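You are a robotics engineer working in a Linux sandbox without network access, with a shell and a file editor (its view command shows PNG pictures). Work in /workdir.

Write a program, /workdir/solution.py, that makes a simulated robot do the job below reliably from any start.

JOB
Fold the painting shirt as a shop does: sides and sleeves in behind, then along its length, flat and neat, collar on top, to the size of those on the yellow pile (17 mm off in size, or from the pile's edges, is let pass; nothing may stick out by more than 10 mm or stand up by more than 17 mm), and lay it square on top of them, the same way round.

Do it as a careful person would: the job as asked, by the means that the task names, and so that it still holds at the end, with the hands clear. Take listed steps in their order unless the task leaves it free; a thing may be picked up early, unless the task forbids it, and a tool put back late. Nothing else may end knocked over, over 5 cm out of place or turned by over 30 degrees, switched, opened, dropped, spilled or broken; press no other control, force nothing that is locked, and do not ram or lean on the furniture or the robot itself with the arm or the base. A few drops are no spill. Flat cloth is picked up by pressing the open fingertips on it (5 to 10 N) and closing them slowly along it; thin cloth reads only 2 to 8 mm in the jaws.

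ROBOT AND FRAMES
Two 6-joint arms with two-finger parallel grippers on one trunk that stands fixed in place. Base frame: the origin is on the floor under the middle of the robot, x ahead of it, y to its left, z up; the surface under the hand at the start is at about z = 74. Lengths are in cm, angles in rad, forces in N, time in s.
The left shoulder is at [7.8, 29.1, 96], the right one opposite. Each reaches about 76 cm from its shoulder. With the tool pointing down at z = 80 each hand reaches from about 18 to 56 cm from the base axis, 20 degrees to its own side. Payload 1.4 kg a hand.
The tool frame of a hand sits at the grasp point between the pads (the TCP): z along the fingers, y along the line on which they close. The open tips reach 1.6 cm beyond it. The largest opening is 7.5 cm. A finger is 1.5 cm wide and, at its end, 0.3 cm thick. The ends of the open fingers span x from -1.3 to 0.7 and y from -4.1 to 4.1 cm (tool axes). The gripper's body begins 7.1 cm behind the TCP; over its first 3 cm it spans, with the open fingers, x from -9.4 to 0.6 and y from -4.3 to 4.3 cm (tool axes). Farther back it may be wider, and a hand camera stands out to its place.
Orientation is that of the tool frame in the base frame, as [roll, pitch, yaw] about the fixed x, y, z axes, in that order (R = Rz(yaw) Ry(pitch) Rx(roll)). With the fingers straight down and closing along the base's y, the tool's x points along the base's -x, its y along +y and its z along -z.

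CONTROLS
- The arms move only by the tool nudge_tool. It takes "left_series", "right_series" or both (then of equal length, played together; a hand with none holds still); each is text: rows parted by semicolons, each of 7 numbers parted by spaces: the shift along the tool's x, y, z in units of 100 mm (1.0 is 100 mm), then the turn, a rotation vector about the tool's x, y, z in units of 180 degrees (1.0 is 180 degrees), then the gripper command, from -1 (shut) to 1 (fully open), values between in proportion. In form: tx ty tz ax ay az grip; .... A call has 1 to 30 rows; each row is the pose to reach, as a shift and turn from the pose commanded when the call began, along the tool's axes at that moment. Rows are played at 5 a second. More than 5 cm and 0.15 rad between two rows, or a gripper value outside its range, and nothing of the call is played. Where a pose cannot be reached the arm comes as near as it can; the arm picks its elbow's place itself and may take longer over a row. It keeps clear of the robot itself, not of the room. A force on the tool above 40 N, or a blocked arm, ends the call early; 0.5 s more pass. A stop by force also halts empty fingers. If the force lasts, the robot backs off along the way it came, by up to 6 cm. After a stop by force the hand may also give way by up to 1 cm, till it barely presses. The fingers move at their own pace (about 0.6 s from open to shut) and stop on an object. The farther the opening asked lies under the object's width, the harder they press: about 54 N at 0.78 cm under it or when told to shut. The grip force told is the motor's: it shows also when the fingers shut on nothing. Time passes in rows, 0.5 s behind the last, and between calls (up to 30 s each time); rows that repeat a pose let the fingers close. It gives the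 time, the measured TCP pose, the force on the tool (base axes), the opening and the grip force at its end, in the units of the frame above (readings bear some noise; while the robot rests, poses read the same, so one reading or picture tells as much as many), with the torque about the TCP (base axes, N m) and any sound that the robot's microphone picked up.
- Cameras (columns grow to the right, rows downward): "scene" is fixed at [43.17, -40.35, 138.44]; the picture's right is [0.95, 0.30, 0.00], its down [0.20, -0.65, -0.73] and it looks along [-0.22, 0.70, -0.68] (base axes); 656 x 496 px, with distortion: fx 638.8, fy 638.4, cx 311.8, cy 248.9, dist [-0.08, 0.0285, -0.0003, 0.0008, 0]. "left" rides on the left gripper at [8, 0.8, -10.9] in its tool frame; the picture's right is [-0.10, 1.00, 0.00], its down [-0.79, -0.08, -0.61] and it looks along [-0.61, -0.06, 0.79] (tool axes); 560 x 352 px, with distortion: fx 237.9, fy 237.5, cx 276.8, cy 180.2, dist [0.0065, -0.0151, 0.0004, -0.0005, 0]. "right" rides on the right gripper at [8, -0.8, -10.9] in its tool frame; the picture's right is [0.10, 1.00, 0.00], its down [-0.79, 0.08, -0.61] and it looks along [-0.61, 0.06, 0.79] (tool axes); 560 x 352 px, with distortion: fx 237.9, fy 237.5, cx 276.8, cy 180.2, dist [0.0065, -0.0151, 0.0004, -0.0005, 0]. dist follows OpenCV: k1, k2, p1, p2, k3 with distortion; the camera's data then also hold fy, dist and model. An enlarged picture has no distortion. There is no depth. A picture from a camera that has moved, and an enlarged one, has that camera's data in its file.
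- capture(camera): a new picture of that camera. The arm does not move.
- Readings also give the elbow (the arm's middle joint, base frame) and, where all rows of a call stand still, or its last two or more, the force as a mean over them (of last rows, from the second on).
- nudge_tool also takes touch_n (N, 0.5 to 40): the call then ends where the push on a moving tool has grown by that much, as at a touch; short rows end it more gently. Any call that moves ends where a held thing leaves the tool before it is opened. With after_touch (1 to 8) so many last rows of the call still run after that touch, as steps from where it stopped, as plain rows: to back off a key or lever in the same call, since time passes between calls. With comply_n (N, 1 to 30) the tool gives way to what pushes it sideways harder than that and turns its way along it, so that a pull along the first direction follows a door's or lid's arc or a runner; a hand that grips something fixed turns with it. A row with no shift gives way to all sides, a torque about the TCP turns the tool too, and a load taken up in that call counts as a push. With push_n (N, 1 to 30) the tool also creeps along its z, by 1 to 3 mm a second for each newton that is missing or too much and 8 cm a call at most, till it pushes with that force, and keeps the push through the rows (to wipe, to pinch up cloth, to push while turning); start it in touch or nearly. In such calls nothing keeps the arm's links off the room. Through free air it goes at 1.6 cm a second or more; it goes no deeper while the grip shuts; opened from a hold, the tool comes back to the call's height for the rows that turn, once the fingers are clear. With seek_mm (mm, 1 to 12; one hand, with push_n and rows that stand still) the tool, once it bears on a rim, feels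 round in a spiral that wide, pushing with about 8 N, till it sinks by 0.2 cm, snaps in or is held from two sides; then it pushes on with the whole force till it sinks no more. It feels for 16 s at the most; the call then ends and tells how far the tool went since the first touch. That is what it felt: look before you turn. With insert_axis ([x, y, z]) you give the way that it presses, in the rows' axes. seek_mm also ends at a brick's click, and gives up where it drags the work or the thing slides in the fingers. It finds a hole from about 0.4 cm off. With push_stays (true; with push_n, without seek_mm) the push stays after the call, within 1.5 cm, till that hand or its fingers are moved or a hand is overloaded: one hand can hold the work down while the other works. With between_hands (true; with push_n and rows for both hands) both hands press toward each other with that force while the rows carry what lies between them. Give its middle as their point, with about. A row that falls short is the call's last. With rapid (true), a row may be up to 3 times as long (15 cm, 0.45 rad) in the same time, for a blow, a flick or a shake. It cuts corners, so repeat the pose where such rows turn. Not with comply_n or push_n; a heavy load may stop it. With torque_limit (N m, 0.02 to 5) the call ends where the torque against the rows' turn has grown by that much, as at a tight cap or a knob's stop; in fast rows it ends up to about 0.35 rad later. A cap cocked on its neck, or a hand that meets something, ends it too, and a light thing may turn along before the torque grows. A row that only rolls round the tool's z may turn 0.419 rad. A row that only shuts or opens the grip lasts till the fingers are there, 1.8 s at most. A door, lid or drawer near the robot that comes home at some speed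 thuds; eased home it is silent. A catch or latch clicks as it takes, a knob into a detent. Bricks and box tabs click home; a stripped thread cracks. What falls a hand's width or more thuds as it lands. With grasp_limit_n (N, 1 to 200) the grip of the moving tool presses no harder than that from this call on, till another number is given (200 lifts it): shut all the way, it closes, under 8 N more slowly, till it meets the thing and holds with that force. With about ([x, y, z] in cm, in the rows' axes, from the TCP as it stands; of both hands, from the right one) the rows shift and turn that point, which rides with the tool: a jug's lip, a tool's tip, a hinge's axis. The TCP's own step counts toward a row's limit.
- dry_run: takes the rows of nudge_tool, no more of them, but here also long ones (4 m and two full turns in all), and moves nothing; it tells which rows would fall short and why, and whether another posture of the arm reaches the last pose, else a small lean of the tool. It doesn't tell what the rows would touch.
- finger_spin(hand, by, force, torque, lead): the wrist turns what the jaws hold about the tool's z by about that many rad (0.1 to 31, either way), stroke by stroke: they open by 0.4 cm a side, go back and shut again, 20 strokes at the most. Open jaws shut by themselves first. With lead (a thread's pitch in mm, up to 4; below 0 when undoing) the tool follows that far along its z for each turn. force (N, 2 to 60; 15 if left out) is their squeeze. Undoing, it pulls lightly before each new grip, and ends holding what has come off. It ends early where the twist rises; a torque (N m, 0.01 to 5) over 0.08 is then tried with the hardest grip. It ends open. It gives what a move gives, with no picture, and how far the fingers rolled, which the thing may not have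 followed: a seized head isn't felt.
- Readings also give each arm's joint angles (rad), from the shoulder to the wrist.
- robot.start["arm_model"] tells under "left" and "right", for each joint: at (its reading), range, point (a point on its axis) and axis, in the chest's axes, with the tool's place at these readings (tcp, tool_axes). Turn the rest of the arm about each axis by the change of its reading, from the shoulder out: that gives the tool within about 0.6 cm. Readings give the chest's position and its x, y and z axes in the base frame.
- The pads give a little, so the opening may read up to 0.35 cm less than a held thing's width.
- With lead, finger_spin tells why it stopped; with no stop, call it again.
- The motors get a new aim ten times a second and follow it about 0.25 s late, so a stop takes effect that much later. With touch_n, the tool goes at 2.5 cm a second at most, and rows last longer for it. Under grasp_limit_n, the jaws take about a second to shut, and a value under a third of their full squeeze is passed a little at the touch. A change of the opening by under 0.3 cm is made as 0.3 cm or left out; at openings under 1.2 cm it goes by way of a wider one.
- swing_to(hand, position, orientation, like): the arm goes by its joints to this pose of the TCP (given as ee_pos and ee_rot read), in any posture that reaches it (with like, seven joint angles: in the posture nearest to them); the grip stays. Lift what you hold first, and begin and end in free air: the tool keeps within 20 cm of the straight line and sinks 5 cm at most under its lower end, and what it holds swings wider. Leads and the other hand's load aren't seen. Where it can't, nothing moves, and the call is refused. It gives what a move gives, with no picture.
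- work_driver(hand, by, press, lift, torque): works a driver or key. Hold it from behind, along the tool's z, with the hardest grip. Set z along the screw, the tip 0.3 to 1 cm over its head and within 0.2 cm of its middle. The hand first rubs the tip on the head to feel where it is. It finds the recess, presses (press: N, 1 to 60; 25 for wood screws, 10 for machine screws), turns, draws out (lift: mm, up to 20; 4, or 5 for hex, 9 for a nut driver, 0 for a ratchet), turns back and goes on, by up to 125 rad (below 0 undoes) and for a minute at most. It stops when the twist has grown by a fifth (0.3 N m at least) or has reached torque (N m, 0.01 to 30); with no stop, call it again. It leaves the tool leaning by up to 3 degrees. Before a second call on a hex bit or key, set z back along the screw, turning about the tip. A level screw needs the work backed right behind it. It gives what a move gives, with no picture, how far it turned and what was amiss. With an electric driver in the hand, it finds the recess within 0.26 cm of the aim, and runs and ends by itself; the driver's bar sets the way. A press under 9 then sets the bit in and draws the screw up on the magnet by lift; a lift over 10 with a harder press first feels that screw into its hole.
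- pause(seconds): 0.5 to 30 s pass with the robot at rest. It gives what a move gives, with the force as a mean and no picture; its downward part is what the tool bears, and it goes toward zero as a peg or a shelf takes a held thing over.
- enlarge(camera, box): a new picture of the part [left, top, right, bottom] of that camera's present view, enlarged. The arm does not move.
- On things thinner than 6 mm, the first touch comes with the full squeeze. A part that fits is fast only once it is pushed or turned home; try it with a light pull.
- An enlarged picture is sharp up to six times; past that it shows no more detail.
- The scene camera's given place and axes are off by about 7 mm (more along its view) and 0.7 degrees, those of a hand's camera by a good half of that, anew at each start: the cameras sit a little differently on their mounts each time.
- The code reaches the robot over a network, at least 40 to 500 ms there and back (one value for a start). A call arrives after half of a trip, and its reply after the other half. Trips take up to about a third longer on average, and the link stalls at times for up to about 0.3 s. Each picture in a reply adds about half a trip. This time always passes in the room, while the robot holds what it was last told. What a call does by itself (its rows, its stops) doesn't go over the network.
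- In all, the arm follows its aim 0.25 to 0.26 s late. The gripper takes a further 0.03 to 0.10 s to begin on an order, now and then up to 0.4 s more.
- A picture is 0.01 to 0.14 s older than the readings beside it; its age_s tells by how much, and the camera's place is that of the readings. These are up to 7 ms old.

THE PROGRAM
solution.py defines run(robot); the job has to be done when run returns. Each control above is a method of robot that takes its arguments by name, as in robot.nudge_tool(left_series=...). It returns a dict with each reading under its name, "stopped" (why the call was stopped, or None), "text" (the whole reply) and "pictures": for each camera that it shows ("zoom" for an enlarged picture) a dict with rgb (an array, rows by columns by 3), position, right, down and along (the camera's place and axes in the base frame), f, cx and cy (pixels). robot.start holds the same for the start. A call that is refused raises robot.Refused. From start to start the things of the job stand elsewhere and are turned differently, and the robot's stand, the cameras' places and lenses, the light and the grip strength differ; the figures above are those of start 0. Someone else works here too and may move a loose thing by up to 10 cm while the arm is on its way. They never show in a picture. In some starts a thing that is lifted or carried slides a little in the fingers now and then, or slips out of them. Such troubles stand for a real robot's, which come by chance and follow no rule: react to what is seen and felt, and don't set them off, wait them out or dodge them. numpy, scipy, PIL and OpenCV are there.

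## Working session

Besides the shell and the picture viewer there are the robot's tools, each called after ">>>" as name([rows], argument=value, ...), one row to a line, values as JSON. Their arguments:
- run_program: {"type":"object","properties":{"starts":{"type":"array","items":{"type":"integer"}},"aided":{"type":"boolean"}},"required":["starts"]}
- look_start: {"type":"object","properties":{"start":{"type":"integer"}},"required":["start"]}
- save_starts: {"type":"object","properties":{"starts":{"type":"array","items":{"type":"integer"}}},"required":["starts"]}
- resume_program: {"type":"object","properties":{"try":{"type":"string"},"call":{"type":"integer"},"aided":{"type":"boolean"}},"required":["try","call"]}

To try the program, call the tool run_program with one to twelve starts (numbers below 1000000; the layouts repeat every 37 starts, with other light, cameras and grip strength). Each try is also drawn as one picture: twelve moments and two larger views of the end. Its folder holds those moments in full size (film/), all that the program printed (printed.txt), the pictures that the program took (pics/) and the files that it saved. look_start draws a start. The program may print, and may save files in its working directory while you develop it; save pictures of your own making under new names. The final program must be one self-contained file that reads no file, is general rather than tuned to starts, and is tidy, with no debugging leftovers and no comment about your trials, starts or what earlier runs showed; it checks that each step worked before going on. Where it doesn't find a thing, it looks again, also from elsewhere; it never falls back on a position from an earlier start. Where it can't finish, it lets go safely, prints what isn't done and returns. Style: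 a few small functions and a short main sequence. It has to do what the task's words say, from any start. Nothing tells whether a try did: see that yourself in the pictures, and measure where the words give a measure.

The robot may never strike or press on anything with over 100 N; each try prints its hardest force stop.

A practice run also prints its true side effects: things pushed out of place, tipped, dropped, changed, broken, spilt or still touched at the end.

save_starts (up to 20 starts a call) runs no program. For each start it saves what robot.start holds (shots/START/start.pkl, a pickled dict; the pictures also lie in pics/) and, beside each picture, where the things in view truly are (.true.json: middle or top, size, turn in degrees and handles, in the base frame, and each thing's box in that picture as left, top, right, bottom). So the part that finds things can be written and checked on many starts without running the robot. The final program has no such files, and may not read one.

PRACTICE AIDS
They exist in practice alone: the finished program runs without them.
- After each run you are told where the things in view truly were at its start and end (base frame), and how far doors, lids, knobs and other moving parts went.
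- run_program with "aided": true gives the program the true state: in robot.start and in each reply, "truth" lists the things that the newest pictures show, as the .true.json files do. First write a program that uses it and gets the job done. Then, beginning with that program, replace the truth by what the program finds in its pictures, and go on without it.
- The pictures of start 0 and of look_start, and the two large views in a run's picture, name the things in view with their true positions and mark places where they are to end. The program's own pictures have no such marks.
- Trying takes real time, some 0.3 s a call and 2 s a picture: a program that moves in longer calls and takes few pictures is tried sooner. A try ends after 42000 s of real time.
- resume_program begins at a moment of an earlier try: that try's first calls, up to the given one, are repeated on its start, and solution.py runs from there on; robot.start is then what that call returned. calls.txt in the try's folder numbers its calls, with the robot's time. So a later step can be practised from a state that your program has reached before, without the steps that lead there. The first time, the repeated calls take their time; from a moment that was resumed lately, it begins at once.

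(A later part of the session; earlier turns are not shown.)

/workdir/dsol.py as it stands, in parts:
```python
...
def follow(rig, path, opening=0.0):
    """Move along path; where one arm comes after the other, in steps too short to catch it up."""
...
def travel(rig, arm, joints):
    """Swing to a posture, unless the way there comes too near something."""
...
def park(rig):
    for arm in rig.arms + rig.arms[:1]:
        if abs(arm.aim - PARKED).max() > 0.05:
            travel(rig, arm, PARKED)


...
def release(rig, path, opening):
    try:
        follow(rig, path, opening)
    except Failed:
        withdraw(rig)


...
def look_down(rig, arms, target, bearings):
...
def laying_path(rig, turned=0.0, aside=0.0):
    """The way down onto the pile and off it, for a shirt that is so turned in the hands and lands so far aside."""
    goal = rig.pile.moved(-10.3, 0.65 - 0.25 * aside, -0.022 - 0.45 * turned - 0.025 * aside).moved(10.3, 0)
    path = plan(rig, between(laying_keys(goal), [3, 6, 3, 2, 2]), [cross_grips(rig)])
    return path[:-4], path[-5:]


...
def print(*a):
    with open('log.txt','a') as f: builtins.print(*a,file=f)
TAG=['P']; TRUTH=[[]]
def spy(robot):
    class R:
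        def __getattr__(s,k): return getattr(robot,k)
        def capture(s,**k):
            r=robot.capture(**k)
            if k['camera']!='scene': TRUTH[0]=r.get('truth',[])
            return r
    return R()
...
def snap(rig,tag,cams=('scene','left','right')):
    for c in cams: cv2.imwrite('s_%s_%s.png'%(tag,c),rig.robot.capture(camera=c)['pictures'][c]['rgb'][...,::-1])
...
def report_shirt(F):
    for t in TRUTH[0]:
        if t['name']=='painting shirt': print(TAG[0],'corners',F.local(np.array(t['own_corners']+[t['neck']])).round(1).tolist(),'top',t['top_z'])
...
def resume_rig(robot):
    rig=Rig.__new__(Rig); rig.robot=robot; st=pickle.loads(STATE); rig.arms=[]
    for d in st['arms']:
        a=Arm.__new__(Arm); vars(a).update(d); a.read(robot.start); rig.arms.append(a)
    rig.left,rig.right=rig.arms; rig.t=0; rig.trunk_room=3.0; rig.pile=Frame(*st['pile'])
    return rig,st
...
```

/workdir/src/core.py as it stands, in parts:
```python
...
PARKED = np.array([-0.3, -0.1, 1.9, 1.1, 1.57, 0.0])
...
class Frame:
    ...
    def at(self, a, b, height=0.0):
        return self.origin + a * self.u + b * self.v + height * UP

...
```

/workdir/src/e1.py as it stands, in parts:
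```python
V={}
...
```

```bash
cd /workdir && cat src/core.py
```

```text
"""Fold the painting shirt as a shop does and lay it on the yellow pile.

The shirt stays face up. Each side is lifted by its crease, so that it hangs down and ends behind.
The narrow shirt is then lifted by its middle and laid, doubled, on the pile. If both hands do not
reach the pile, it is slid nearer for this and back afterwards. Lengths are in cm.
"""
import re
from contextlib import contextmanager
from copy import copy
from itertools import product

import cv2
import numpy as np
from scipy import ndimage as ndi
from scipy.cluster.hierarchy import fclusterdata
from scipy.optimize import least_squares
from scipy.spatial.transform import Rotation

TABLE = 74.0
CLOTH = 74.25
UP = np.array([0.0, 0.0, 1.0])
TIP = np.array([0.2, 0.0, 1.6])     # between the fingertips, in tool axes
OPEN = 7.5
EMPTY = 0.1     # shut jaws that read less than this hold nothing
JOINTS = [0, 1, 3, 4, 5, 6]
STIFFNESS = np.array([260, 260, 200, 45, 28, 28]) * 100.0     # N cm per rad
DEGREE = np.radians(1)
# An arm's errors: joint offsets, its mount, its camera's mount, and each joint's share of its lag.
USUAL_ERRORS = np.r_[np.zeros(10), -0.6 * DEGREE, np.zeros(7), [0.3] * 6]
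ERROR_SPREAD = np.r_[DEGREE * np.array([0.5, 0.7, 0.6, 2.5, 1.5, 2]), 0.7, 0.4, 0.4,
                     DEGREE * np.array([0.4, 0.6, 0.1]), [0.3] * 3, [0.3 * DEGREE] * 3, [0.2] * 6]
PARKED = np.array([-0.3, -0.1, 1.9, 1.1, 1.57, 0.0])
# Half outline of the spread shirt: (from the hem, from the centre line).
HALF = np.array([(0, 16.65), (26.4, 16.65), (24.8, 20.7), (33.9, 26.1), (41, 14.5),
                 (44.2, 6.4), (45.2, 5.4), (44, 3.5), (43.5, 0)])
OUTLINE = np.r_[HALF, (HALF[:-1] * [1, -1])[::-1]]
EYES = np.array([32.7, 0.0])
# Outline of a folded shirt of the pile, from its middle, and the heights at which such outlines lie.
HALF_FOLDED = np.array([(-11, 2), (-10.6, 7.6), (-9.8, 8.4), (-3, 8.9), (8.1, 9.05), (9.2, 7.9),
                        (9.8, 6), (11, 4.9), (10, 3), (9.7, 0)])
FOLDED = np.r_[HALF_FOLDED, (HALF_FOLDED[:-1] * [1, -1])[::-1]]
PILE_HALF = np.array([11.4, 9.4])
FOLDED_EYES = np.array([-0.45, 0.25])
# Where the hands' cameras look at the spread shirt from: (back, outward, up, wrist roll).
OUTLOOKS = ((15, 14, 40, -1.4), (6, 8, 36, -1.7), (20, 6, 30, -0.4), (22, -4, 34, 0.7), (14, -18, 30, -0.6),
            (10, 0, 26, 0.9), (2, 4, 34, 1.7), (18, 14, 44, 1.4), (10, 18, 27, 1.7))
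LAYERS = (75.2, 77.3, 79.6)
PILE_SEARCH = np.array([(38, -40, TABLE), (52, -25, TABLE), (40, 35, TABLE)])
# The side creases, from the centre line at the hem and at the shoulder; the cross crease, from the hem.
FIRST_CREASE, SECOND_CREASE, CROSS_CREASE = (8.55, 9.2), (7.9, 8.85), 22.2
# For the cross fold: each hand's distance from the centre line, and the height of the ridge that they hold.
HALF_GRIP, RIDGE = 3.85, 8.4
# The way of the doubled shirt, from its cross crease and from the pile's middle:
# (toward the collar, height, tilt, pull to each side, extra leans of the hands).
SPLAYED = (0.12, -0.02)
LIFTING = ((0, 0), (0.8, 4, 0, 0.5), (6, 18.2, 0.44, 0.5, SPLAYED), (6, 23.7, 0.55, 0.5, SPLAYED))
LAYING = ((10.3, 23.7, 0.55, 0.5, SPLAYED), (9.7, 21.2, 0.55, 0.5, SPLAYED), (1.4, 9.7, 0.4, 0.5, SPLAYED),
          (-4.8, 6.4, 0.52, 0.7), (-6.1, 9.4, 0.42, 3), (-7.3, 14.2, 0.2, 4))
# Where the folded shirt is pressed flat, from its middle.
PAT_SPOTS = ((5, 4.8), (5, -4.8), (0, -4.8), (0, 4.8), (-5, 4.8), (-5, -4.8), (-9.7, -4.8), (-9.7, 4.8),
             (-7.5, 5.3), (-2.5, 5.5), (2.5, 5.5), (7, 5.5), (6, 0), (1, 0),
             (7, -5.5), (2.5, -5.5), (-2.5, -5.5), (-7.5, -5.3), (-8, -2.8), (-8, 3.6), (-4, 3.4),
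             (-1, -3), (-3, -3.3), (-5, -3.6), (-7, -3.9), (-9, -3.9))
# A shirt that lands farther aside than ASKEW is laid again; TOLERANCE is let pass at the end.
ASKEW, TOLERANCE = 0.7, 1.7


class Failed(Exception):
    """A step could not be done."""


# ---------------------------------------------------------------- geometry

def turn(vector):
    return cv2.Rodrigues(np.asarray(vector, float))[0]


def turn_vector(matrix):
    return Rotation.from_matrix(matrix).as_rotvec()


def unit(vector):
    return vector / np.linalg.norm(vector, axis=-1, keepdims=True)


def heading(angle):
    return np.array([np.cos(angle), np.sin(angle), 0.0])


class Frame:
    """A place on the table: u points toward the collar, v to the left of it."""

    def __init__(self, x, y, angle):
        self.origin = np.array([x, y, TABLE])
        self.angle = angle
        self.u, self.v = heading(angle), heading(angle + np.pi / 2)

    def at(self, a, b, height=0.0):
        return self.origin + a * self.u + b * self.v + height * UP

    def local(self, points):
        return (points - self.origin) @ np.array([self.u, self.v]).T

    def moved(self, a, b, angle=0.0):
        return Frame(*self.at(a, b)[:2], self.angle + angle)

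    def way_to(self, other):
        return np.r_[self.local(other.origin), other.angle - self.angle]

    def values(self):
        return [*self.origin[:2], self.angle]


def outside(points, polygon):
    """Signed distance of each point from a clockwise polygon; outside is positive."""
    sides = np.roll(polygon, -1, 0) - polygon
    rel = points[:, None] - polygon
    share = np.clip((rel * sides).sum(2) / (sides * sides).sum(1), 0, 1)
    gap = rel - share[..., None] * sides
    length = np.linalg.norm(gap, axis=2)
    i, k = np.arange(len(points)), length.argmin(1)
    return length[i, k] * np.sign(gap[i, k, 1] * sides[k, 0] - gap[i, k, 0] * sides[k, 1])


def minimise(miss, seed, low, high):
    """Least squares within bounds; miss takes a stack of trial values."""
    def slope(x):
        values = miss(x + 1e-6 * np.eye(len(x) + 1, len(x)))
        return (values[:-1] - values[-1]).T / 1e-6
    return least_squares(lambda x: miss(x[None])[0], np.clip(seed, low + 1e-3, high - 1e-3), slope,
                         (low, high), max_nfev=40, ftol=1e-3, xtol=1e-5).x


# -------------------------------------------------------------------- arms

class Arm:
    """Kinematics of one arm, with the errors of its joints, its mount and its camera's mount."""

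    def __init__(self, name, start):
        model = start["arm_model"][name]
        self.name, self.side = name, 1 if name == "left" else -1
        chest = np.array(start["chest position"])
        self.zero = np.array(model["at"])[JOINTS]
        self.low, self.high = np.array(model["range"])[JOINTS].T
        self.points = np.array(model["point"])[JOINTS] + chest
        self.axes = np.array([unit(a) for a in np.array(model["axis"])[JOINTS]])
        self.tool = Rotation.from_matrix(np.array(model["tool_axes"]).T).as_matrix()
        self.tip = np.array(model["tcp"]) + chest + self.tool @ TIP
        self.errors = USUAL_ERRORS
        self.read(start)
        self.aim, self.opening = self.joints, OPEN
        tip, axes = self.forward(self.joints)
        eye, view = given_pose(start["pictures"][name])
        self.eye, self.view = axes.T @ (eye - tip), axes.T @ view

    def read(self, reply):
        self.joints = np.array(reply[self.name + "_joint angles"])[JOINTS]
        self.force = np.array(reply[self.name + "_ft_force"])
        self.width = reply[self.name + "_grip_width"]

    def chain(self, joints, errors):
        """Fingertips, tool axes and a point on each joint, for one posture or a stack of them."""
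        angles = (joints + errors[:6] - self.zero)[..., None, None]
        cross = np.cross(np.eye(3), self.axes[:, None])
        spins = np.eye(3) + np.sin(angles) * cross + (1 - np.cos(angles)) * (cross @ cross)
        rot, points = turn(errors[9:12]), [self.points[0] + errors[6:9] + 0 * angles[..., 0, 0, :]]
        for i, link in enumerate(np.diff(np.r_[self.points, [self.tip]], axis=0)):
            rot = rot @ spins[..., i, :, :]
            points.append(points[-1] + rot @ link)
        return points[-1], rot @ self.tool, np.stack(points, axis=-2)

    def forward(self, joints):
        """The fingertips and the tool's axes, as the robot reads them."""
        return self.chain(joints, 0 * self.errors)[:2]

    def true(self, joints):
        """The fingertips and the tool's axes, as they truly are."""
        return self.chain(joints, self.errors)[:2]

    def pose(self):
        return self.true(self.joints + self.errors[18:] * (self.aim - self.joints))

    def rows_between(self, first, second):
        (p, a), (q, b) = self.forward(first), self.forward(second)
        return 1 + int(max(np.linalg.norm(q - p) / 4.5, np.linalg.norm(turn_vector(a.T @ b)) / 0.14))

    def camera(self, joints, errors):
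        tip, axes = self.chain(joints, errors)[:2]
        return tip + axes @ (self.eye + errors[12:15]), axes @ turn(errors[15:18]) @ self.view

    def solve(self, tip, axes, seed):
        """The joint readings that truly give this pose, as nearly as the arm can."""
        def miss(joints):
            at, rot = self.true(joints)
            return np.c_[at - tip, 6 * (rot - axes).reshape(-1, 9), 60 * np.maximum(0.42 - joints[:, 2], 0)]
        return minimise(miss, seed, self.low + 0.005, self.high - 0.005)

    def shifted(self, joints, shift):
        tip, axes = self.true(joints)
        return self.solve(tip + shift, axes, joints)

    def pressing(self, joints, force):
        """The aim that makes the soft joints press straight down with this force."""
        levers = (self.forward(joints + 1e-6 * np.eye(6))[0] - self.forward(joints)[0])[:, 2] / 1e-6
        return np.clip(joints - force * levers / STIFFNESS, self.low + 0.005, self.high - 0.005)

    def solve_view(self, eye, target, roll):
        """Joint readings that put the camera near eye, with target above the fingers."""
        def miss(joints):
            at, view = self.camera(joints, self.errors)
            sight = view @ unit(np.array([0, -0.36, 1.0]))
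            return np.c_[at - eye, 100 * (sight - unit(target - at)), 4 * (joints[:, 5] - roll)]
        return minimise(miss, [0.3, 0.3, 1.4, 1.2, 1.5, roll], self.low + 0.06, self.high - 0.06)

    def solve_top_view(self, target, bearing, height):
        """Joint readings that put the camera over target, the fingers pointing along bearing."""
        def miss(joints):
            at, view = self.camera(joints, self.errors)
            sight = view @ unit(np.array([0, -0.28, 1.0]))
            return np.c_[(at - target - height * UP) * [0.5, 0.5, 1], 100 * (sight - unit(target - at)),
                         40 * view[..., 0] @ heading(bearing), 60 * np.maximum(0.5 - joints[:, 2], 0)]
        away = target - self.points[0]
        seed = [-self.side * np.arctan2(away[1], away[0]), 0.3, 1.2, 0.6, 1.57, 0]
        return minimise(miss, seed, self.low + 0.06, self.high - 0.06)


def hand_axes(yaw, lean=0.0, tilt=0.0):
    """Fingers down, the camera looking along yaw; leant that way, then tilted to its left."""
    return turn(UP * yaw) @ turn([tilt, 0, 0]) @ turn([0, -lean, 0]) @ np.diag([-1.0, 1.0, -1.0])


def nearly_reached(why):
    """Whether a move ended early only because a row fell a little short."""
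    short = np.array(re.findall(r"short by ([\d.]+) cm and ([\d.]+) rad", why), float)
    return len(short) > 0 and (short <= (0.6, 0.1)).all()


class Rig:
    """Both arms, moved by the true poses of their fingertips."""

    def __init__(self, robot):
        self.robot = robot
        self.left, self.right = self.arms = [Arm(name, robot.start) for name in ("left", "right")]
        self.pile = self.scene = None
        self.trunk_room = 3.0

    def take(self, reply, moved):
        """Note the readings; gives why the move ended early, if it did."""
        for arm in self.arms:
            arm.read(reply)
        self.t = reply["t"]  #DEBUG
        why = reply["stopped"] or "; ".join(re.findall("out of reach.*", reply["text"]))
        if why:
            print("STOP", why[:40], why[40:][-110:], [(a.width, a.force.tolist()) for a in moved])  #DEBUG
            for arm in moved:
                arm.aim = arm.joints
        return why

    def swing(self, arm, joints):
        tip, axes = arm.forward(joints)
        reply = self.robot.swing_to(
            hand=arm.name, position=(tip - axes @ TIP).tolist(),
            orientation=Rotation.from_matrix(axes).as_euler("xyz").tolist(),
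            like=np.insert(joints, 2, 0.0).tolist())
        arm.aim = joints
        if self.take(reply, [arm]):
            raise Failed("the %s arm was stopped on its way" % arm.name)

    def series(self, arm, rows):
        tip0, axes0 = arm.forward(arm.aim)
        text = []
        for *joints, opening in rows:
            tip, axes = arm.forward(joints)
            shift = axes0.T @ (tip - axes @ TIP - tip0) + TIP
            row = [*shift / 10, *turn_vector(axes0.T @ axes) / np.pi, 2 * opening / OPEN - 1]
            text.append(" ".join("%.5f" % value for value in row))
        return "; ".join(text)

    def play(self, rows, false_alarms=5):
        """Play {arm: [(joints, opening), ...]}, adding rows where a step is too long."""
        full = {arm: [np.r_[arm.aim, arm.opening]] for arm in rows}
        for step in zip(*rows.values()):
            count = max(arm.rows_between(full[arm][-1][:6], row[0]) for arm, row in zip(rows, step))
            for arm, row in zip(rows, step):
                full[arm].extend(np.linspace(full[arm][-1], np.r_[row], count + 1)[1:])
        for first in range(1, max(map(len, full.values())), 30):
            part = {arm: full[arm][first:first + 30] for arm in rows}
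            reply = self.robot.nudge_tool(**{arm.name + "_series": self.series(arm, part[arm]) for arm in rows})
            for arm in rows:
                arm.aim, arm.opening = part[arm][-1][:6], part[arm][-1][6]
            why = self.take(reply, rows)
            if not why:
                continue
            still_held = "left the tool" in why and min(arm.width for arm in rows) > EMPTY
            if not false_alarms or not (still_held or nearly_reached(why)):
                raise Failed("a move ended early: " + why)
            row = first + int(re.search(r"row (\d+)|$", why)[1] or len(part[arm])) - 1
            if nearly_reached(why):
                for arm in rows:
                    arm.aim, arm.opening = full[arm][row][:6], full[arm][row][6]
                row += 1
            return self.play({arm: [(rest[:6], rest[6]) for rest in full[arm][row:]] for arm in rows}, false_alarms - 1)


# ------------------------------------------------------------------ vision

def given_pose(picture):
    axes = np.array([picture["right"], picture["down"], picture["along"]]).T
    return np.array(picture["position"], float), Rotation.from_matrix(axes).as_matrix()


def rays(picture, pixels):
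    if not len(pixels):
        return np.zeros((0, 3))
    lens = np.array([[picture["f"], 0, picture["cx"]],
                     [0, picture.get("fy", picture["f"]), picture["cy"]], [0, 0, 1]])
    flat = cv2.undistortPoints(np.asarray(pixels, float).reshape(-1, 1, 2), lens,
                               np.array(picture.get("dist", np.zeros(5)), float))[:, 0]
    return np.c_[flat, np.ones(len(flat))]


def on_plane(sights, camera, height):
    eye, view = camera
    world = sights @ view.T
    return eye + world * ((height - eye[2]) / np.minimum(world[:, 2], -1e-3))[:, None]


def balanced(picture):
    """The picture without its colour cast: red is judged on the cloth, blue on the table."""
    red, green, blue = cv2.split(cv2.blur(picture["rgb"], (3, 3))[::3, ::3] + 1.0)
    tint = np.where(red < 250, red / green / 1.27, 1)     # overexposed cloth tells nothing
    on_cloth = tint[(red > 1.7 * blue) & (green > 1.4 * blue) & (red > 100)]
    on_table = (blue / green)[(red < 0.9 * green) & (green > 60)] / 1.035
    cast = [np.median(np.r_[ratios, np.ones(50)]) for ratios in (on_cloth, [], on_table)]
    return np.minimum(picture["rgb"] / np.float32(cast), 255)


def channels(picture):
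    return cv2.split(cv2.GaussianBlur(balanced(picture), (0, 0), 0.8))


def colours(picture):
    """Masks of the yellow cloth and of the table, and how yellow each pixel is."""
    red, green, blue = channels(picture)
    warmth = (red - blue) / (red + blue + 10)
    cloth = ndi.binary_dilation((warmth > 0.2) & (green > 1.3 * blue), iterations=2) & (warmth > 0.1)
    table = (red < 0.85 * green) & (red < 0.85 * blue) & (green > 35)
    return ndi.binary_opening(cloth, iterations=2), table, red - blue


def edge_sights(picture):
    """Lines of sight to where yellow cloth borders on the table."""
    cloth, table, yellow = colours(picture)
    row, col = np.nonzero(cloth & ~ndi.binary_erosion(cloth, border_value=1))
    slope = np.gradient(cv2.GaussianBlur(cloth.astype(np.float32), (0, 0), 2))
    out = -np.array([slope[0][row, col], slope[1][row, col]])
    out /= np.linalg.norm(out, axis=0) + 1e-9
    at = np.array([row, col], float)
    keep = np.all([ndi.map_coordinates(table, at + d * out, order=0) for d in (4, 6)], axis=0)
    at, out = at[:, keep], out[:, keep]
    across = at[..., None] + out[..., None] * np.arange(-3, 3.1, 0.5)
    level = ndi.map_coordinates(yellow, across, order=1, mode="nearest")
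    level = np.clip((level - level[:, -1:]) / (level[:, :1] - level[:, -1:] + 1e-6), 0, 1)
    return rays(picture, (at + (level.sum(1) / 2 - 3.25) * out)[::-1].T)


def eye_sights(picture):
    """Lines of sight to what is white within yellow cloth: the eyes of the printed owl."""
    rgb = balanced(picture)
    red, green, blue = cv2.split(rgb)
    inside = ndi.binary_erosion(ndi.binary_fill_holes(colours(picture)[0]), iterations=4)
    around = cv2.medianBlur(rgb.astype(np.uint8), 41)
    row, col = np.nonzero(inside & (blue > 0.62 * red) & (green >= around[..., 1]) & (blue > 1.6 * around[..., 2]))
    return rays(picture, np.c_[col, row])


def fingertip_sights(pictures):
    """Lines of sight to the two open fingertips: what stays dark in all of a hand's pictures."""
    light = cv2.GaussianBlur(np.mean([p["rgb"][..., 1] for p in pictures], axis=0), (0, 0), 0.7)
    cx, cy, f = (pictures[0][key] for key in ("cx", "cy", "f"))
    tips = []
    for side in (-1, 1):
        left, top = int(cx + side * 0.27 * f) - 35, int(cy - 0.13 * f) - 35
        window = light[top:top + 80, left:left + 70]
        labels = ndi.label(window < (np.median(window[:10]) + np.percentile(window, 5)) / 2)[0]
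        row, col = np.nonzero(labels == np.bincount(labels[-1])[1:].argmax() + 1)
        tips.append((left + col[row <= row.min() + 2].mean(), top + row.min() - 0.5))
    return rays(pictures[0], tips)


class View:
    """A picture from a hand's camera, with the arm's posture."""

    def __init__(self, rig, arm):
        self.picture = rig.robot.capture(camera=arm.name)["pictures"][arm.name]
        self.arm, self.joints, self.lag = arm, arm.joints, arm.aim - arm.joints
        self.edges, self.eyes = edge_sights(self.picture), eye_sights(self.picture)

    def camera(self, errors=None):
        errors = self.arm.errors if errors is None else errors
        return self.arm.camera(self.joints + errors[18:] * self.lag, errors)


def scene(rig):
    return rig.robot.capture(camera="scene")["pictures"]["scene"]


def disturbed(rig):
    """Whether the fixed camera shows bare table where cloth lay at the last look."""
    picture = scene(rig)
    red, green, _ = channels(picture)
    table, tint = colours(picture)[1], (green - red) / (green + red + 1)
    table &= tint > 0.7 * np.median(tint[table])     # the dark hands take on a little of the table's tint
    bared = ndi.binary_erosion(colours(rig.scene)[0] & table, iterations=2).sum()
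    print('changed', bared)  #DEBUG
    return bared > 300


def thin(items, count):
    """About so many of the items; the step is odd, since a picture's row mostly holds two edges."""
    return items[::len(items) // count | 1]


def edge_points(views, height):
    return np.concatenate([on_plane(view.edges, view.camera(), height) for view in views])


def eye_points(views, height, near, within=5):
    """The points of the owl's eyes, if they show near this place."""
    points = np.concatenate([on_plane(view.eyes, view.camera(), height) for view in views])
    points = points[np.linalg.norm((points - near)[:, :2], axis=1) < within]
    return points if len(points) > 30 else None


def robust_fit(terms, guess, spread, scales):
    """Gauss-Newton over terms (indices, function), held to guess by spread; outliers fade out."""
    x = np.array(guess, float)
    for scale in scales:
        normal, pull = np.eye(len(x)), (guess - x) / spread
        for index, function in terms:
            miss = function(x[index])
            slope = np.array([function(x[index] + nudge) - miss
                              for nudge in np.diag(spread[index] * 1e-5)]) / 1e-5
            weighted = slope / (1 + (miss / scale) ** 2) / scale ** 2
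            normal[np.ix_(index, index)] += weighted @ slope.T
            pull[index] -= weighted @ miss
        x += spread * np.linalg.solve(normal, pull)
    return x
```

```bash
cd /workdir && cat src/see.py; cat un.py tr.py q.sh as.py; cat src/e1.py src/dbg.py
```

```text
# ----------------------------------------------------------------- finding

def look(rig, arm, postures):
    views = [View(rig, arm) for joints in postures if travel(rig, arm, joints)]
    park(rig)
    return views


def look_down(rig, arms, target, bearings):
    set_opening(rig, arms, OPEN)
    views = [view for arm in arms
             for view in look(rig, arm, [arm.solve_top_view(target, bearing, 50) for bearing in bearings])]
    if not views:
        raise Failed("no camera could be brought over the table")
    keep(rig, views, target)  #DEBUG
    rig.scene = scene(rig)
    return views


def rough_place(points, outline):
    """The frame in which this outline meets the most edge points."""
    size = 200
    cells = np.round(points[:, :2] + [40, 100]).astype(int)
    cells = cells[((cells >= 0) & (cells < size)).all(1)]
    empty = np.ones((size, size), bool)
    empty[cells[:, 0], cells[:, 1]] = False
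    near = np.exp(-(ndi.distance_transform_edt(empty) / 2.0) ** 2).astype(np.float32)
    best = []
    for angle in np.arange(-180, 180, 4) * DEGREE:
        corners = outline @ turn(UP * angle)[:2, :2].T + 50
        stencil = cv2.polylines(np.zeros((101, 101), np.float32),
                                [np.int32(corners[:, ::-1].round())], True, 1.0)
        score = cv2.filter2D(near, -1, stencil / stencil.sum(), borderType=cv2.BORDER_CONSTANT)
        x, y = np.unravel_index(score.argmax(), score.shape)
        best.append((score.max(), x - 40.0, y - 100.0, angle))
    return Frame(*max(best)[1:])


def outline_miss(sights, camera, frame):
    """How far each line of sight misses the spread shirt's outline, in hand-camera pixels."""
    points = on_plane(sights, camera, CLOTH)
    return outside(frame.local(points), OUTLINE) * 240 / np.linalg.norm(points - camera[0], axis=1)


def calibrate(rig, views, shirt):
    """Fit the spread shirt's place and the errors of both arms; also gives the median miss."""
    def view_term(view):
        sights = thin(view.edges[abs(outline_miss(view.edges, view.camera(), shirt)) < 40], 60)
        return lambda x: outline_miss(sights, view.camera(x[3:27] + np.r_[x[27:], np.zeros(18)]), Frame(*x[:3]))

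    def tip_term(arm):
        sights = fingertip_sights([view.picture for view in views if view.arm is arm])

        def miss(x):
            seen = (np.array([[0.3, -3.9, 0], [0.3, 3.9, 0]]) - arm.eye - x[:3]) @ turn(x[3:]) @ arm.view
            return 240 * (seen[:, :2] / seen[:, 2:] - sights[:, :2]).ravel()
        return miss

    own = {arm: 3 + 24 * i + np.arange(24) for i, arm in enumerate(rig.arms)}
    terms = [(np.r_[0:3, own[view.arm], 51 + 6 * i:57 + 6 * i], view_term(view)) for i, view in enumerate(views)]
    terms += [(own[arm][12:18], tip_term(arm)) for arm in rig.arms]
    play = np.tile(DEGREE * np.array([0.17, 0.12, 0.17, 0.27, 0.18, 0.25]), len(views))
    x = robust_fit(terms, np.r_[shirt.values(), USUAL_ERRORS, USUAL_ERRORS, 0 * play],
                   np.r_[50, 50, 1, ERROR_SPREAD, ERROR_SPREAD, play], (20, 10, 5, 3, 2, 1.5, 1.5))
    for arm in rig.arms:
        arm.errors = x[own[arm]]
        print(arm.name, ((arm.errors - USUAL_ERRORS) / ERROR_SPREAD).round(1).tolist())  #DEBUG
    print("miss", np.round([np.median(abs(f(x[i]))) for i, f in terms], 1).tolist(), np.std(x[51:] / play).round(2))  #DEBUG
    return Frame(*x[:3]), np.median(abs(np.concatenate([term(x[index]) for index, term in terms])))


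def find_shirt(rig):
    """Look at the spread shirt from many postures, which also tells the errors of both arms."""
    points = [on_plane(edge_sights(p), given_pose(p), CLOTH) for p in rig.robot.start["pictures"].values()]
    shirt = rough_place(np.concatenate(points), OUTLINE)
    park(rig)
    for _ in range(3):
        middle, views = shirt.at(23, 0), []
        for arm in rig.arms:
            views += look(rig, arm, [arm.solve_view(middle + [-back, out * arm.side, up], middle, roll)
                                     for back, out, up, roll in OUTLOOKS])
        if min(sum(view.arm is arm and len(view.edges) > 100 for view in views) for arm in rig.arms) >= 5:
            shirt, miss = calibrate(rig, views, shirt)
            if miss < 1.5:
                return shirt
        views = look_down(rig, rig.arms, np.array([42.0, 0.0, TABLE]), (0.0, np.pi / 2))
        shirt = rough_place(edge_points(views, CLOTH), OUTLINE)
    raise Failed("the spread shirt was not found")


def fit_pile(views, top, layers):
    """The place of the pile's top shirt, near top, and how far the outline misses."""
    heights = LAYERS[:layers]
    eyes = eye_points(views, heights[-1] + 0.5, top.origin)
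    close = outside(top.local(edge_points(views, heights[-1])), FOLDED) < 4
    if eyes is None or close.sum() < 200:
        return top, np.inf
    points = [edge_points(views, height)[close] for height in heights]

    def places(x):
        return [Frame(*x[:3]).moved(*offset) for offset in x[3:].reshape(-1, 3)] + [Frame(*x[:3])]

    def edge_miss(x):
        return np.min([outside(place.local(p), FOLDED) for place, p in zip(places(x), points)], axis=0)

    def eye_miss(x):
        return np.tile(Frame(*x).local(eyes.mean(0)) - FOLDED_EYES, 60)

    x = robust_fit([(np.arange(3 * layers), edge_miss), (np.arange(3), eye_miss)],
                   np.r_[top.values(), [0, 0, 0] * (layers - 1)],
                   np.r_[5, 5, 0.3, [0.25, 0.25, 0.015] * (layers - 1)], (3, 2, 1, 1, 0.5, 0.5))
    return Frame(*x[:3]), np.minimum(abs(edge_miss(x)), 1.5).mean()


def nearer_arm(rig, point):
    return rig.left if point[1] > 0 else rig.right


def find_pile(rig, shirt):
    """Look for the pile where it is expected, then round the table. With no shirt, that lies on it."""
    layers = 2 if shirt else 3
    for spot in ([rig.pile.origin] if rig.pile else []) + list(PILE_SEARCH):
        for _ in range(3):
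            views = look_down(rig, [nearer_arm(rig, spot)], spot + 4 * UP, (0.7, -0.7))
            points = edge_points(views, LAYERS[layers - 1])
            if shirt:
                points = points[outside(shirt.place.local(edge_points(views, CLOTH)), shirt.outline()) > 2]
            x, y, angle = rough_place(points, FOLDED).values()
            angles = angle % (np.pi / 2) + np.arange(-2, 2) * np.pi / 2
            if rig.pile:
                angles = [max(angles, key=lambda angle: np.cos(angle - rig.pile.angle))]
            pile, miss = min((fit_pile(views, Frame(x, y, angle), layers) for angle in angles), key=lambda fit: fit[1])
            report_pile(rig, pile, miss)  #DEBUG
            if miss > 0.9:
                break
            spot, last = pile.origin, spot
            if np.linalg.norm(spot - last) < 4:
                rig.pile = pile
                return
    raise Failed("the pile was not found")


class Shirt:
    """Where the shirt lies (origin in the middle of the hem), and how far in its sides are folded."""

    def __init__(self, place, folds):
        self.place, self.folds = place, folds

    def outline(self):
        def half(fold):
            if fold is None:
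                return HALF
            return np.r_[[(0, fold[0]), (44.2 - 0.395 * (fold[1] - 6.4), fold[1])], HALF[5:]]
        return np.r_[half(self.folds.get(1)), (half(self.folds.get(-1))[:-1] * [1, -1])[::-1]]


def fit_shirt(views, points, guess):
    """The shirt, folded like guess, that best meets these edge points, and how far it misses."""
    def shirt(x):
        return Shirt(Frame(*x[:3]), dict(zip(guess.folds, x[3:].reshape(-1, 2))))

    def edge_miss(x):
        return outside(shirt(x).place.local(points), shirt(x).outline())

    def eye_miss(x):
        return np.tile(Frame(*x).local(eyes.mean(0)) - EYES, 200)

    x = np.r_[guess.place.values(), np.ravel(list(guess.folds.values()))]
    points = points[edge_miss(x) < 6]
    eyes = eye_points(views, CLOTH + 0.4 * len(guess.folds), guess.place.at(*EYES))
    if eyes is None or len(points) < 200:
        return guess, np.inf
    x = robust_fit([(np.arange(len(x)), edge_miss), (np.arange(3), eye_miss)], x,
                   np.r_[5, 5, 0.2, [2] * (len(x) - 3)], (4, 3, 2, 1, 1, 0.5, 0.5))
    print('folds', x[:2].round(1), np.degrees(x[2]).round(1), list(guess.folds), x[3:].round(1), 'eyes', Frame(*x[:3]).local(eyes.mean(0)).round(1), np.percentile(edge_miss(x), [2, 25, 75, 98]).round(1))  #DEBUG
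    return shirt(x), np.minimum(abs(edge_miss(x)), 3).mean()


def measure_shirt(rig, expected):
    """Look at the shirt from above; if it is not where it was expected, look again where it is."""
    for _ in range(3):
        views = look_down(rig, rig.arms, expected.place.at(22, 0), (expected.place.angle + np.pi / 2,))
        points = edge_points(views, CLOTH + 0.2 * len(expected.folds))
        points = points[outside(rig.pile.local(edge_points(views, LAYERS[0])), FOLDED) > 4]
        shirt, miss = fit_shirt(views, points, expected)
        if miss < 0.9:
            return shirt
        expected = Shirt(rough_place(points, expected.outline()), expected.folds)
    raise Failed("the shirt does not lie flat")
"un.py RUN: the last two hand pictures of each unaided try, rectified and centred on the packet"
import sys,glob,json,cv2,numpy as np,dsol as s
from fin import rect
from scipy import ndimage as ndi
k,h=9,15; A=[];B=[]
for d in sorted(glob.glob(f'/workdir/runs/{sys.argv[1]}_*')):
    fs=sorted(glob.glob(d+'/pics/*_right.png')+glob.glob(d+'/pics/*_left.png'))[-2:]; out=[]
    for f in fs:
        p=json.load(open(f[:-3]+'json')); p['rgb']=cv2.imread(f)[...,::-1].copy(); cam=s.given_pose(p)
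        e=s.on_plane(s.eye_sights(p),cam,80.2); F=s.Frame(*np.median(e,0)[:2],0)
        for i in range(3):
            im=rect(cam,p,F,79.3,k,h+3*(i==0)); m=ndi.binary_fill_holes(s.colours(dict(rgb=im[...,::-1]))[0]); l=ndi.label(m)[0]; m=ndi.binary_erosion(l==l[l.shape[0]//2,l.shape[1]//2])
            (x,y),(w,L),a=cv2.minAreaRect(np.argwhere(m)[:,::-1].astype(np.float32))
            while a>45: a,w,L=a-90,L,w
            while a<-45: a,w,L=a+90,L,w
            if i<2: F=F.moved((l.shape[0]/2-y)/k,(l.shape[1]/2-x)/k,-np.radians(a))
        for g,c in ((0,(0,0,255)),(1.7,(255,255,255))): cv2.rectangle(im,(int((h-1-9.45-g)*k),int((h-11.45-g)*k)),(int((h-1+9.45+g)*k),int((h+11.45+g)*k)),c)
        cv2.putText(im,'%s W%.1f L%.1f a%.0f'%(d.split('start')[-1],w/k,L/k,np.degrees(F.angle)),(2,12),0,.45,(0,0,0),1); out.append(im)
    A.append(out[0]); B.append(out[1])
for X in (A,B): X+=[A[0]*0]*(-len(X)%6)
cv2.imwrite('/workdir/pics/U.png',np.vstack([np.hstack(X[i:i+6]) for i in range(0,len(A),6) for X in ((A,B) if len(sys.argv)>2 else (A,))]))
"tr.py: lines 'start midx midy neckx necky hem1x hem1y hem2x hem2y pilex piley yaw'"
import sys,numpy as np
R=[]
for l in sys.stdin:
    n,*v=map(float,l.split()); a=np.radians(v[-1]+90); M=np.array([[np.cos(a),-np.sin(a)],[np.sin(a),np.cos(a)]]); p=(np.reshape(v[:8],(4,2))-v[8:10])@M
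    R.append(np.r_[p[0],p[1],p[2:].mean(0),p[2,1]-p[3,1]]); print('%d mid %5.1f %4.1f neck %4.1f %4.1f hem %4.1f %4.1f gap %.1f'%(n,*R[-1]))
print(np.mean(R,0).round(2),np.std(R,0).round(2))
export OMP_NUM_THREADS=1
python fin.py $1 E 6 9; python cor.py $1 E | sed 's/CROSS_CREASE//'; python tab.py $1; python - $1 <<'Q'
import sys,pickle,numpy as np,re
D=pickle.load(open('tab.pkl','rb'))
for n,d in D.items():
    if n[:3]==sys.argv[1]:
        log=open('runs/%s/log.txt'%n.replace('_','_start')).read(); f=list(d['folds'].values())
        print(n[4:],'f%2d'%list(d['folds'])[0],'c %.1f %.1f t %.1f'%(f[0].mean(),f[1].mean(),np.diff(f[0]+f[1])[0]),'W %.1f L %.1f'%(np.diff(d['b'])[0],np.diff(d['a'])[0]),d['grip'],*re.findall(r'^(?:Drawing|Not).*',log,re.M))
Q
date
import glob,re,sys,numpy as np
for d in sorted(glob.glob('runs/%s_*'%sys.argv[1])):
    log=open(d+'/log.txt').read(); o=d[-4:]+' '+re.findall(r'^collar.*',log,re.M)[-1]+' '+re.findall(r'^owl.*',log,re.M)[-1]+re.findall(r'^pile N .* err (\(.*?\))',log,re.M)[-1]
    for a,c in re.findall(r'^aside (\S+)\nL corners (.*) top',log,re.M):
        c=np.array(eval(c)); o+=' | as %4s neck %4.1f %4.1f hem %4.1f %4.1f gap %.1f'%(a,*c[4],*c[:2].mean(0),c[0,1]-c[1,1])
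    print(o)

V={}
BASE={}
VAR={}
def put_pile_back(*a): pass
def check(rig,tag): pass
def check0(rig,tag):
    TAG[0]=tag; look_down(rig,[rig.right],rig.pile.at(0,0,5),(.7,-.7)); report_shirt(rig.pile)
def extra(rig): rig.pile and report_shirt(rig.pile)
main=run
def run(robot):
    robot=spy(robot); V.update(BASE); V.update(VAR.get(layout(robot),{})); print(VAR.get(layout(robot))); globals().update({k:v for k,v in V.items() if k.isupper()}); t=time.time()
    main(robot); print('real',time.time()-t)


import pickle, time, builtins
def true_frame(truth):
    s=[t for t in truth if t['name']=='painting shirt'][0]
    c=np.array(s['own_corners']); hm=(c[0]+c[1])/2; v=c[3]-c[2]+c[0]-c[1]
    return Frame(hm[0],hm[1],np.arctan2(-v[0],v[1]))
LAY=[(44.9,9.9),(42.0,-0.6),(46.4,-3.0),(43.5,-10.2),(51.6,15.1),(52.3,-6.6),(46.9,5.5),(44.4,13.0),(47.2,1.3),(44.8,6.5),(43.8,2.5),(46.8,12.1),(42.5,4.7),(49.1,2.1),(47.1,0.0),(46.0,-1.4),(46.9,1.8),(46.2,0.1),(52.3,10.9),(50.9,6.9),(42.2,13.9),(50.7,8.5),(45.9,0.9),(43.9,2.6),(47.0,6.8),(43.1,6.0),(43.3,2.0),(46.9,2.2),(43.6,4.6),(43.9,6.9),(43.3,-2.7),(46.0,4.4),(45.7,1.2),(47.6,-4.3),(43.5,11.2),(52.8,6.2),(50.1,7.1)]
def layout(robot):
    s=[t for t in robot.start['truth'] if t['name']=='painting shirt'][0]
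    return int(np.linalg.norm(np.array(LAY)-s['centre'][:2],axis=1).argmin())
def print(*a):
    with open('log.txt','a') as f: builtins.print(*a,file=f)
TAG=['P']; TRUTH=[[]]
def spy(robot):
    class R:
        def __getattr__(s,k): return getattr(robot,k)
        def capture(s,**k):
            r=robot.capture(**k)
            if k['camera']!='scene': TRUTH[0]=r.get('truth',[])
            return r
    return R()
def slabs(T):
    return [Frame(*t['centre'][:2],np.radians(t['yaw']+90)) for t in sorted([t for t in T if t['name'].startswith('folded')],key=lambda t:t['centre'][2])]
def fmt(v): return '(%.1f %.1f %.0f)'%(v[0],v[1],np.degrees(v[2]))
def snap(rig,tag,cams=('scene','left','right')):
    for c in cams: cv2.imwrite('s_%s_%s.png'%(tag,c),rig.robot.capture(camera=c)['pictures'][c]['rgb'][...,::-1])
def keep(rig,views,target,tag=None):
    for v in views: v.picture['target']=target; v.picture['truth']=TRUTH[0]
    pickle.dump([(v.camera(),v.picture) for v in views],open('views_%s.pkl'%(tag or TAG[0]),'wb'))
def report_pile(rig,p,miss):
    T=slabs(TRUTH[0]); print('pile',TAG[0],fmt(p.values()),'miss %.2f'%miss,'err',T and fmt(T[-1].way_to(p)),'lower',len(T)>1 and fmt(T[1].way_to(T[0])))
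def report_shirt(F):
    for t in TRUTH[0]:
        if t['name']=='painting shirt': print(TAG[0],'corners',F.local(np.array(t['own_corners']+[t['neck']])).round(1).tolist(),'top',t['top_z'])
def save(rig,**k):
    pickle.dump(dict(arms=[vars(a) for a in rig.arms],pile=rig.pile.values(),**k),open('state_%s.pkl'%TAG[0],'wb')); print(TAG[0],'ends at',rig.t)
def resume_rig(robot):
    rig=Rig.__new__(Rig); rig.robot=robot; st=pickle.loads(STATE); rig.arms=[]
    for d in st['arms']:
        a=Arm.__new__(Arm); vars(a).update(d); a.read(robot.start); rig.arms.append(a)
    rig.left,rig.right=rig.arms; rig.t=0; rig.trunk_room=3.0; rig.pile=Frame(*st['pile'])
    return rig,st
def sides(rig,F,tag,z=9.5):
    o=[]
    for a,b in ((rig.left,-np.pi/2),(rig.right,np.pi/2)):
        P,m=min((first_postures(rig,{a:(0,l,0)},line(F.at(0,a.side*19,z),F.angle+b)) for l in (1.15,)),key=lambda f:f[1])
        up=reach(rig,{a:(a.true(P[a])[0]+14*UP,a.true(P[a])[1])},P)[0]
        if m<1.5 and travel(rig,a,up[a]):
            follow(rig,[P],OPEN); v=View(rig,a); o.append((v.camera(),v.picture)); follow(rig,[up],OPEN); park(rig)
    pickle.dump((o,F.values()),open('side_%s.pkl'%tag,'wb'))
```

```bash
cd /workdir && d=$(ls -d runs/066_*5154); ls $d $d/film; tail -25 $d/log.txt; tail -25 $d/calls.txt | cut -c1-200
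```

```text
runs/066_start5154:
calls.txt
film
film.png
log.txt
pics
printed.txt
solution.py
state_N.pkl
views_A.pkl
views_B.pkl
views_E.pkl
views_G.pkl
views_H.pkl
views_H2.pkl
views_L.pkl
views_N.pkl
views_P.pkl

runs/066_start5154/film:
00_0s.png
01_16s.png
02_35s.png
03_51s.png
04_76s.png
05_89s.png
06_116s.png
07_134s.png
08_157s.png
09_192s.png
10_247s.png
11_264s.png
N ends at 147.1
plan 1 0.0 0.0 12 0.0 gap 7.9
plan 1 0.7 0.7 0 0.0 gap 5.6
changed 0
press left 10.00 0.2 11.3 right 10.00 0.2 9.5
STOP stopped in row 7 (left hand): the held t hing left the tool; the commanded pose is now the measured one [(1.16, [-0.4, 0.6, 2.6]), (1.16, [3.3, 1.5, 1.9])]
shut 163.8 left 0.51 [-0.23 -0.33 -0.09] right 0.54 [-0.32  0.15 -0.21]
over left [0.02 0.14 1.9 ] right [ 0.14 -0.12  1.93]
press left 10.00 0.2 13.4 right 10.00 0.1 12.9
shut 174.0 left 0.68 [-0.21 -0.37 -0.11] right 0.65 [-0.05  0.28 -0.27]
deep left [ 0.04 -0.32  0.24] right [0.16 0.38 0.08]
collar 309 0.3 10.6
held [(0.65, [-0.2, -0.5, 0.0]), (0.65, [-0.3, 0.2, 0.5])]
owl [ 0.3 -0.4]
plan 1 0.0 0.1 12 0.0 gap 7.9
aside -0.9
L corners [[8.7, 4.1], [5.6, -3.2], [3.1, 3.0], [0.8, -5.8], [9.3, -1.1]] top 84.9
plan 1 0.0 0.0 12 0.0 gap 7.9
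aside 0.1
L corners [[9.2, 5.3], [6.9, -1.8], [3.0, 4.0], [2.1, -5.6], [9.0, -0.3]] top 84.8
plan 1 0.0 0.1 14 0.0 gap False
The pile with the shirt on it measures 25.3 by 22.1 cm.
Not done: folding the shirt onto the pile; the shirt reaches too far over the pile's edges.
E corners [[9.7, 4.9], [5.5, -1.6], [3.0, 5.5], [-0.9, -3.4], [8.2, -1.0]] top 81.4
real 2084.570419073105
138 189.1 s capture
139 192.4 s nudge_tool
140 192.5 s capture
141 194.4 s nudge_tool
142 196.0 s swing_to
143 197.2 s swing_to
144 199.1 s nudge_tool
145 200.7 s swing_to
146 207.4 s nudge_tool
147 214.0 s nudge_tool
148 220.6 s nudge_tool
149 227.2 s nudge_tool
150 233.8 s nudge_tool
151 240.4 s nudge_tool
152 247.0 s nudge_tool
153 253.5 s nudge_tool
154 257.6 s nudge_tool
155 258.8 s swing_to
156 259.8 s nudge_tool
157 260.9 s swing_to
158 261.0 s capture
159 262.3 s swing_to
160 262.4 s capture
161 263.5 s swing_to
162 263.6 s capture
```

```bash
cd /workdir && cat src/r3.py src/r2.py build.py; ls runs/066_start5154/pics | tail -12; ls runs | tail -3
```

```text
V=dict(cg=4.0,bite=(7.3,7.3),up=5,hang=(.5,(.05,0)),end=(.7,(0,0)),deep=3.2,low=6.6,tilt=.45,pics=1,CROSS_CREASE=22.0)
def check(rig,tag):
    TAG[0]=tag; look_down(rig,[rig.right],rig.pile.at(0,0,5),(.7,-.7)); report_shirt(rig.pile)
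def run(robot):
    globals().update({k:v for k,v in V.items() if k.isupper()}); print(None)
    robot=spy(robot); rig,st=resume_rig(robot); shirt=Shirt(Frame(*st['shirt'][0]),st['shirt'][1]); TAG[0]='N'; save(rig,shirt=st['shirt']); TAG[0]='L'
    attempt(rig,drape,shirt); check(rig,'C')
    if V.get('pat'): attempt(rig,pat); check(rig,'E')

V={}
def check(rig,tag):
    TAG[0]=tag; look_down(rig,[rig.right],rig.pile.at(0,0,5),(.7,-.7)); report_shirt(rig.pile)
def square_up(rig,a,sq,sl,sz,op):
    keys = [across(rig.pile, a, height, 0, gap) for gap, height in ((12.5-sq, sz), (0, sz), (11.5-sq, sz), (12.5-sq, 12))]
    grips = {rig.left: (-sq, 0.15 + sl, 0), rig.right: (sq, 0.15 - sl, 0)}
    path = plan(rig, between(keys, [6, 5, 2]), [grips], level=True)
    approach(rig, {arm: arm.true(joints) for arm, joints in path[0].items()}, path[0], op)
    follow(rig, [shifted(path[0], 5 * UP), shifted(path[0], 2 * UP), path[0], path[1]], op)
    sag = {arm: UP * (arm.true(arm.aim)[0] - arm.pose()[0]) for arm in rig.arms}
    path = [{arm: arm.shifted(postures[arm], sag[arm]) for arm in sag} for postures in path]
    follow(rig, path[2:7], op)
    print('squeeze', [(rig.pile.local(a.pose()[0]).round(1).tolist(), a.pose()[0][2].round(1), sag[a][2].round(1)) for a in rig.arms]); snap(rig, 'sq'+TAG[0], ('right',))  #DEBUG
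    follow(rig, path[7:], op)
def run(robot):
    robot=spy(robot); rig,st=resume_rig(robot)
    for a in rig.arms: a.aim=PARKED; a.opening=a.width if a.width<7 else OPEN
    attempt(rig,square_up,7,7.2,.3,4.6,4); check(rig,'C')
    attempt(rig,square_up,7,6.0,.3,4.6,4); check(rig,'S')
    attempt(rig,pat); check(rig,'E')
"build.py parts... [state.pkl]: joins src parts into solution.py"
import sys,pickle,json,numpy as np
out=''
for p in sys.argv[1:]:
    if p.endswith('.pkl'): out+='\nSTATE=%r\n'%open(p,'rb').read()
    elif '=' in p: out+='\n'+p+'\n'
    else: out+=open(f'/workdir/src/{p}.py').read()
open('/workdir/solution.py','w').write(out)
156_right.json
156_right.png
158_right.json
158_right.png
161_right.json
161_right.png
184_right.json
184_right.png
186_right.json
186_right.png
188_scene.json
188_scene.png
066_start5163
066_start5164
066_start5165
```

```bash
cd /workdir && cat > src/r4.py <<'E'

def shot(rig,tag):
    snap(rig,tag,('scene','left','right')); TAG[0]=tag; report_shirt(rig.pile)
def run(robot):
    robot=spy(robot); rig,st=resume_rig(robot)
    down,away=laying_path(rig,0.15,-0.9)
    for a in rig.arms: a.aim=down[-1][a]; a.opening=0.0; print(a.name,(a.aim-a.joints).round(3))
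    if V.get('slow'):
        shot(rig,'0')
        for i in range(len(away)):
            follow(rig,away[i:i+1],3); shot(rig,'r%d'%i)
    else: release(rig,away,3)
    shot(rig,'1')
    travel(rig,rig.left,PARKED); shot(rig,'2')
    park(rig); TAG[0]='C'; look_down(rig,[rig.right],rig.pile.at(0,0,5),(.7,-.7)); report_shirt(rig.pile)
E
python build.py core plan see job main dbg r4 runs/066_start5154/state_N.pkl 'V={}'; python -c "import solution"
```

```text
(no output)
```

>>> resume_program(try="066_start5154", call=140, aided=true)

```text
start 5154: the program ran to its end; ended at 204 s after 16 calls; force stops 0; side effects: sh pile was pushed out of place; picture: runs/067_start5154/film.png
truly, at the start (base frame, cm): painting shirt middle [46.8, 12.1, 74.2], its own corners (two of the hem, then the upper outer ends) [[21.6, 25.5, 74.2], [26.1, -7.5, 74.2], [61.6, -11.4, 74.3], [54.8, 38.6, 74.3]], the middle of its top edge [66.9, 14.8, 74.2], 100% lying open; folded painting shirt middle [49.5, -32.7, 77.1], turned -78.0 degrees; folded painting shirt middle [50.6, -31.5, 75.0], turned -81.0 degrees
truly, at the end (base frame, cm): painting shirt middle [45.6, -24.0, 79.6], its own corners (two of the hem, then the upper outer ends) [[54.1, -16.5, 78.5], [53.8, -24.0, 78.7], [48.5, -19.4, 79.5], [50.2, -28.9, 79.2]], the middle of its top edge [55.4, -22.0, 78.4], 26% lying open; folded painting shirt middle [46.5, -24.0, 77.1], turned -75.0 degrees; folded painting shirt middle [47.5, -23.0, 75.0], turned -76.0 degrees
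```

```bash
cd /workdir && d=runs/067_start5154; cat $d/log.txt; cat mont.py | head -20; python - <<'E'
import cv2,numpy as np
d='/workdir/runs/067_start5154/'
rows=[]
for t in '12':
    rows.append(np.hstack([cv2.resize(cv2.imread(d+'s_%s_%s.png'%(t,c)),(560,400)) for c in ('scene','left','right')]))
cv2.imwrite('/workdir/pics/M.png',np.vstack(rows))
E
```

```text
plan 1 0.0 0.0 12 0.0 gap 7.9
left [ 0.002 -0.022  0.011  0.025  0.018  0.013]
right [-0.011  0.011 -0.012 -0.015 -0.015 -0.024]
1 corners [[8.7, 5.9], [6.5, -1.3], [2.6, 4.6], [1.7, -5.0], [8.5, 0.2]] top 81.7
2 corners [[8.7, 5.9], [6.5, -1.3], [2.6, 4.6], [1.7, -5.0], [8.5, 0.2]] top 81.7
C corners [[8.7, 5.9], [6.5, -1.3], [2.6, 4.6], [1.7, -5.0], [8.5, 0.2]] top 81.7
import sys,cv2,numpy as np
def mont(files,out,cols=3,w=600):
    ims=[]
    for f in files:
        a=cv2.imread(f); a=cv2.resize(a,(w,int(a.shape[0]*w/a.shape[1])),interpolation=cv2.INTER_AREA if w<a.shape[1] else cv2.INTER_CUBIC)
        cv2.putText(a,'/'.join(f.split('/')[-3:]).replace('pics/','').replace('runs/','')[:-4],(4,14),0,.45,(0,0,255),1); ims.append(a)
    rows=[]
    for i in range(0,len(ims),cols):
        r=ims[i:i+cols]; h=max(a.shape[0] for a in r)
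        r=[np.pad(a,((0,h-a.shape[0]),(0,0),(0,0))) for a in r]+[np.zeros((h,w,3),np.uint8)]*(cols-len(r))
        rows.append(np.hstack(r))
    cv2.imwrite(out,np.vstack(rows))
if __name__=='__main__': mont(sys.argv[3:],'/workdir/pics/m.png',int(sys.argv[1]),int(sys.argv[2]))
```

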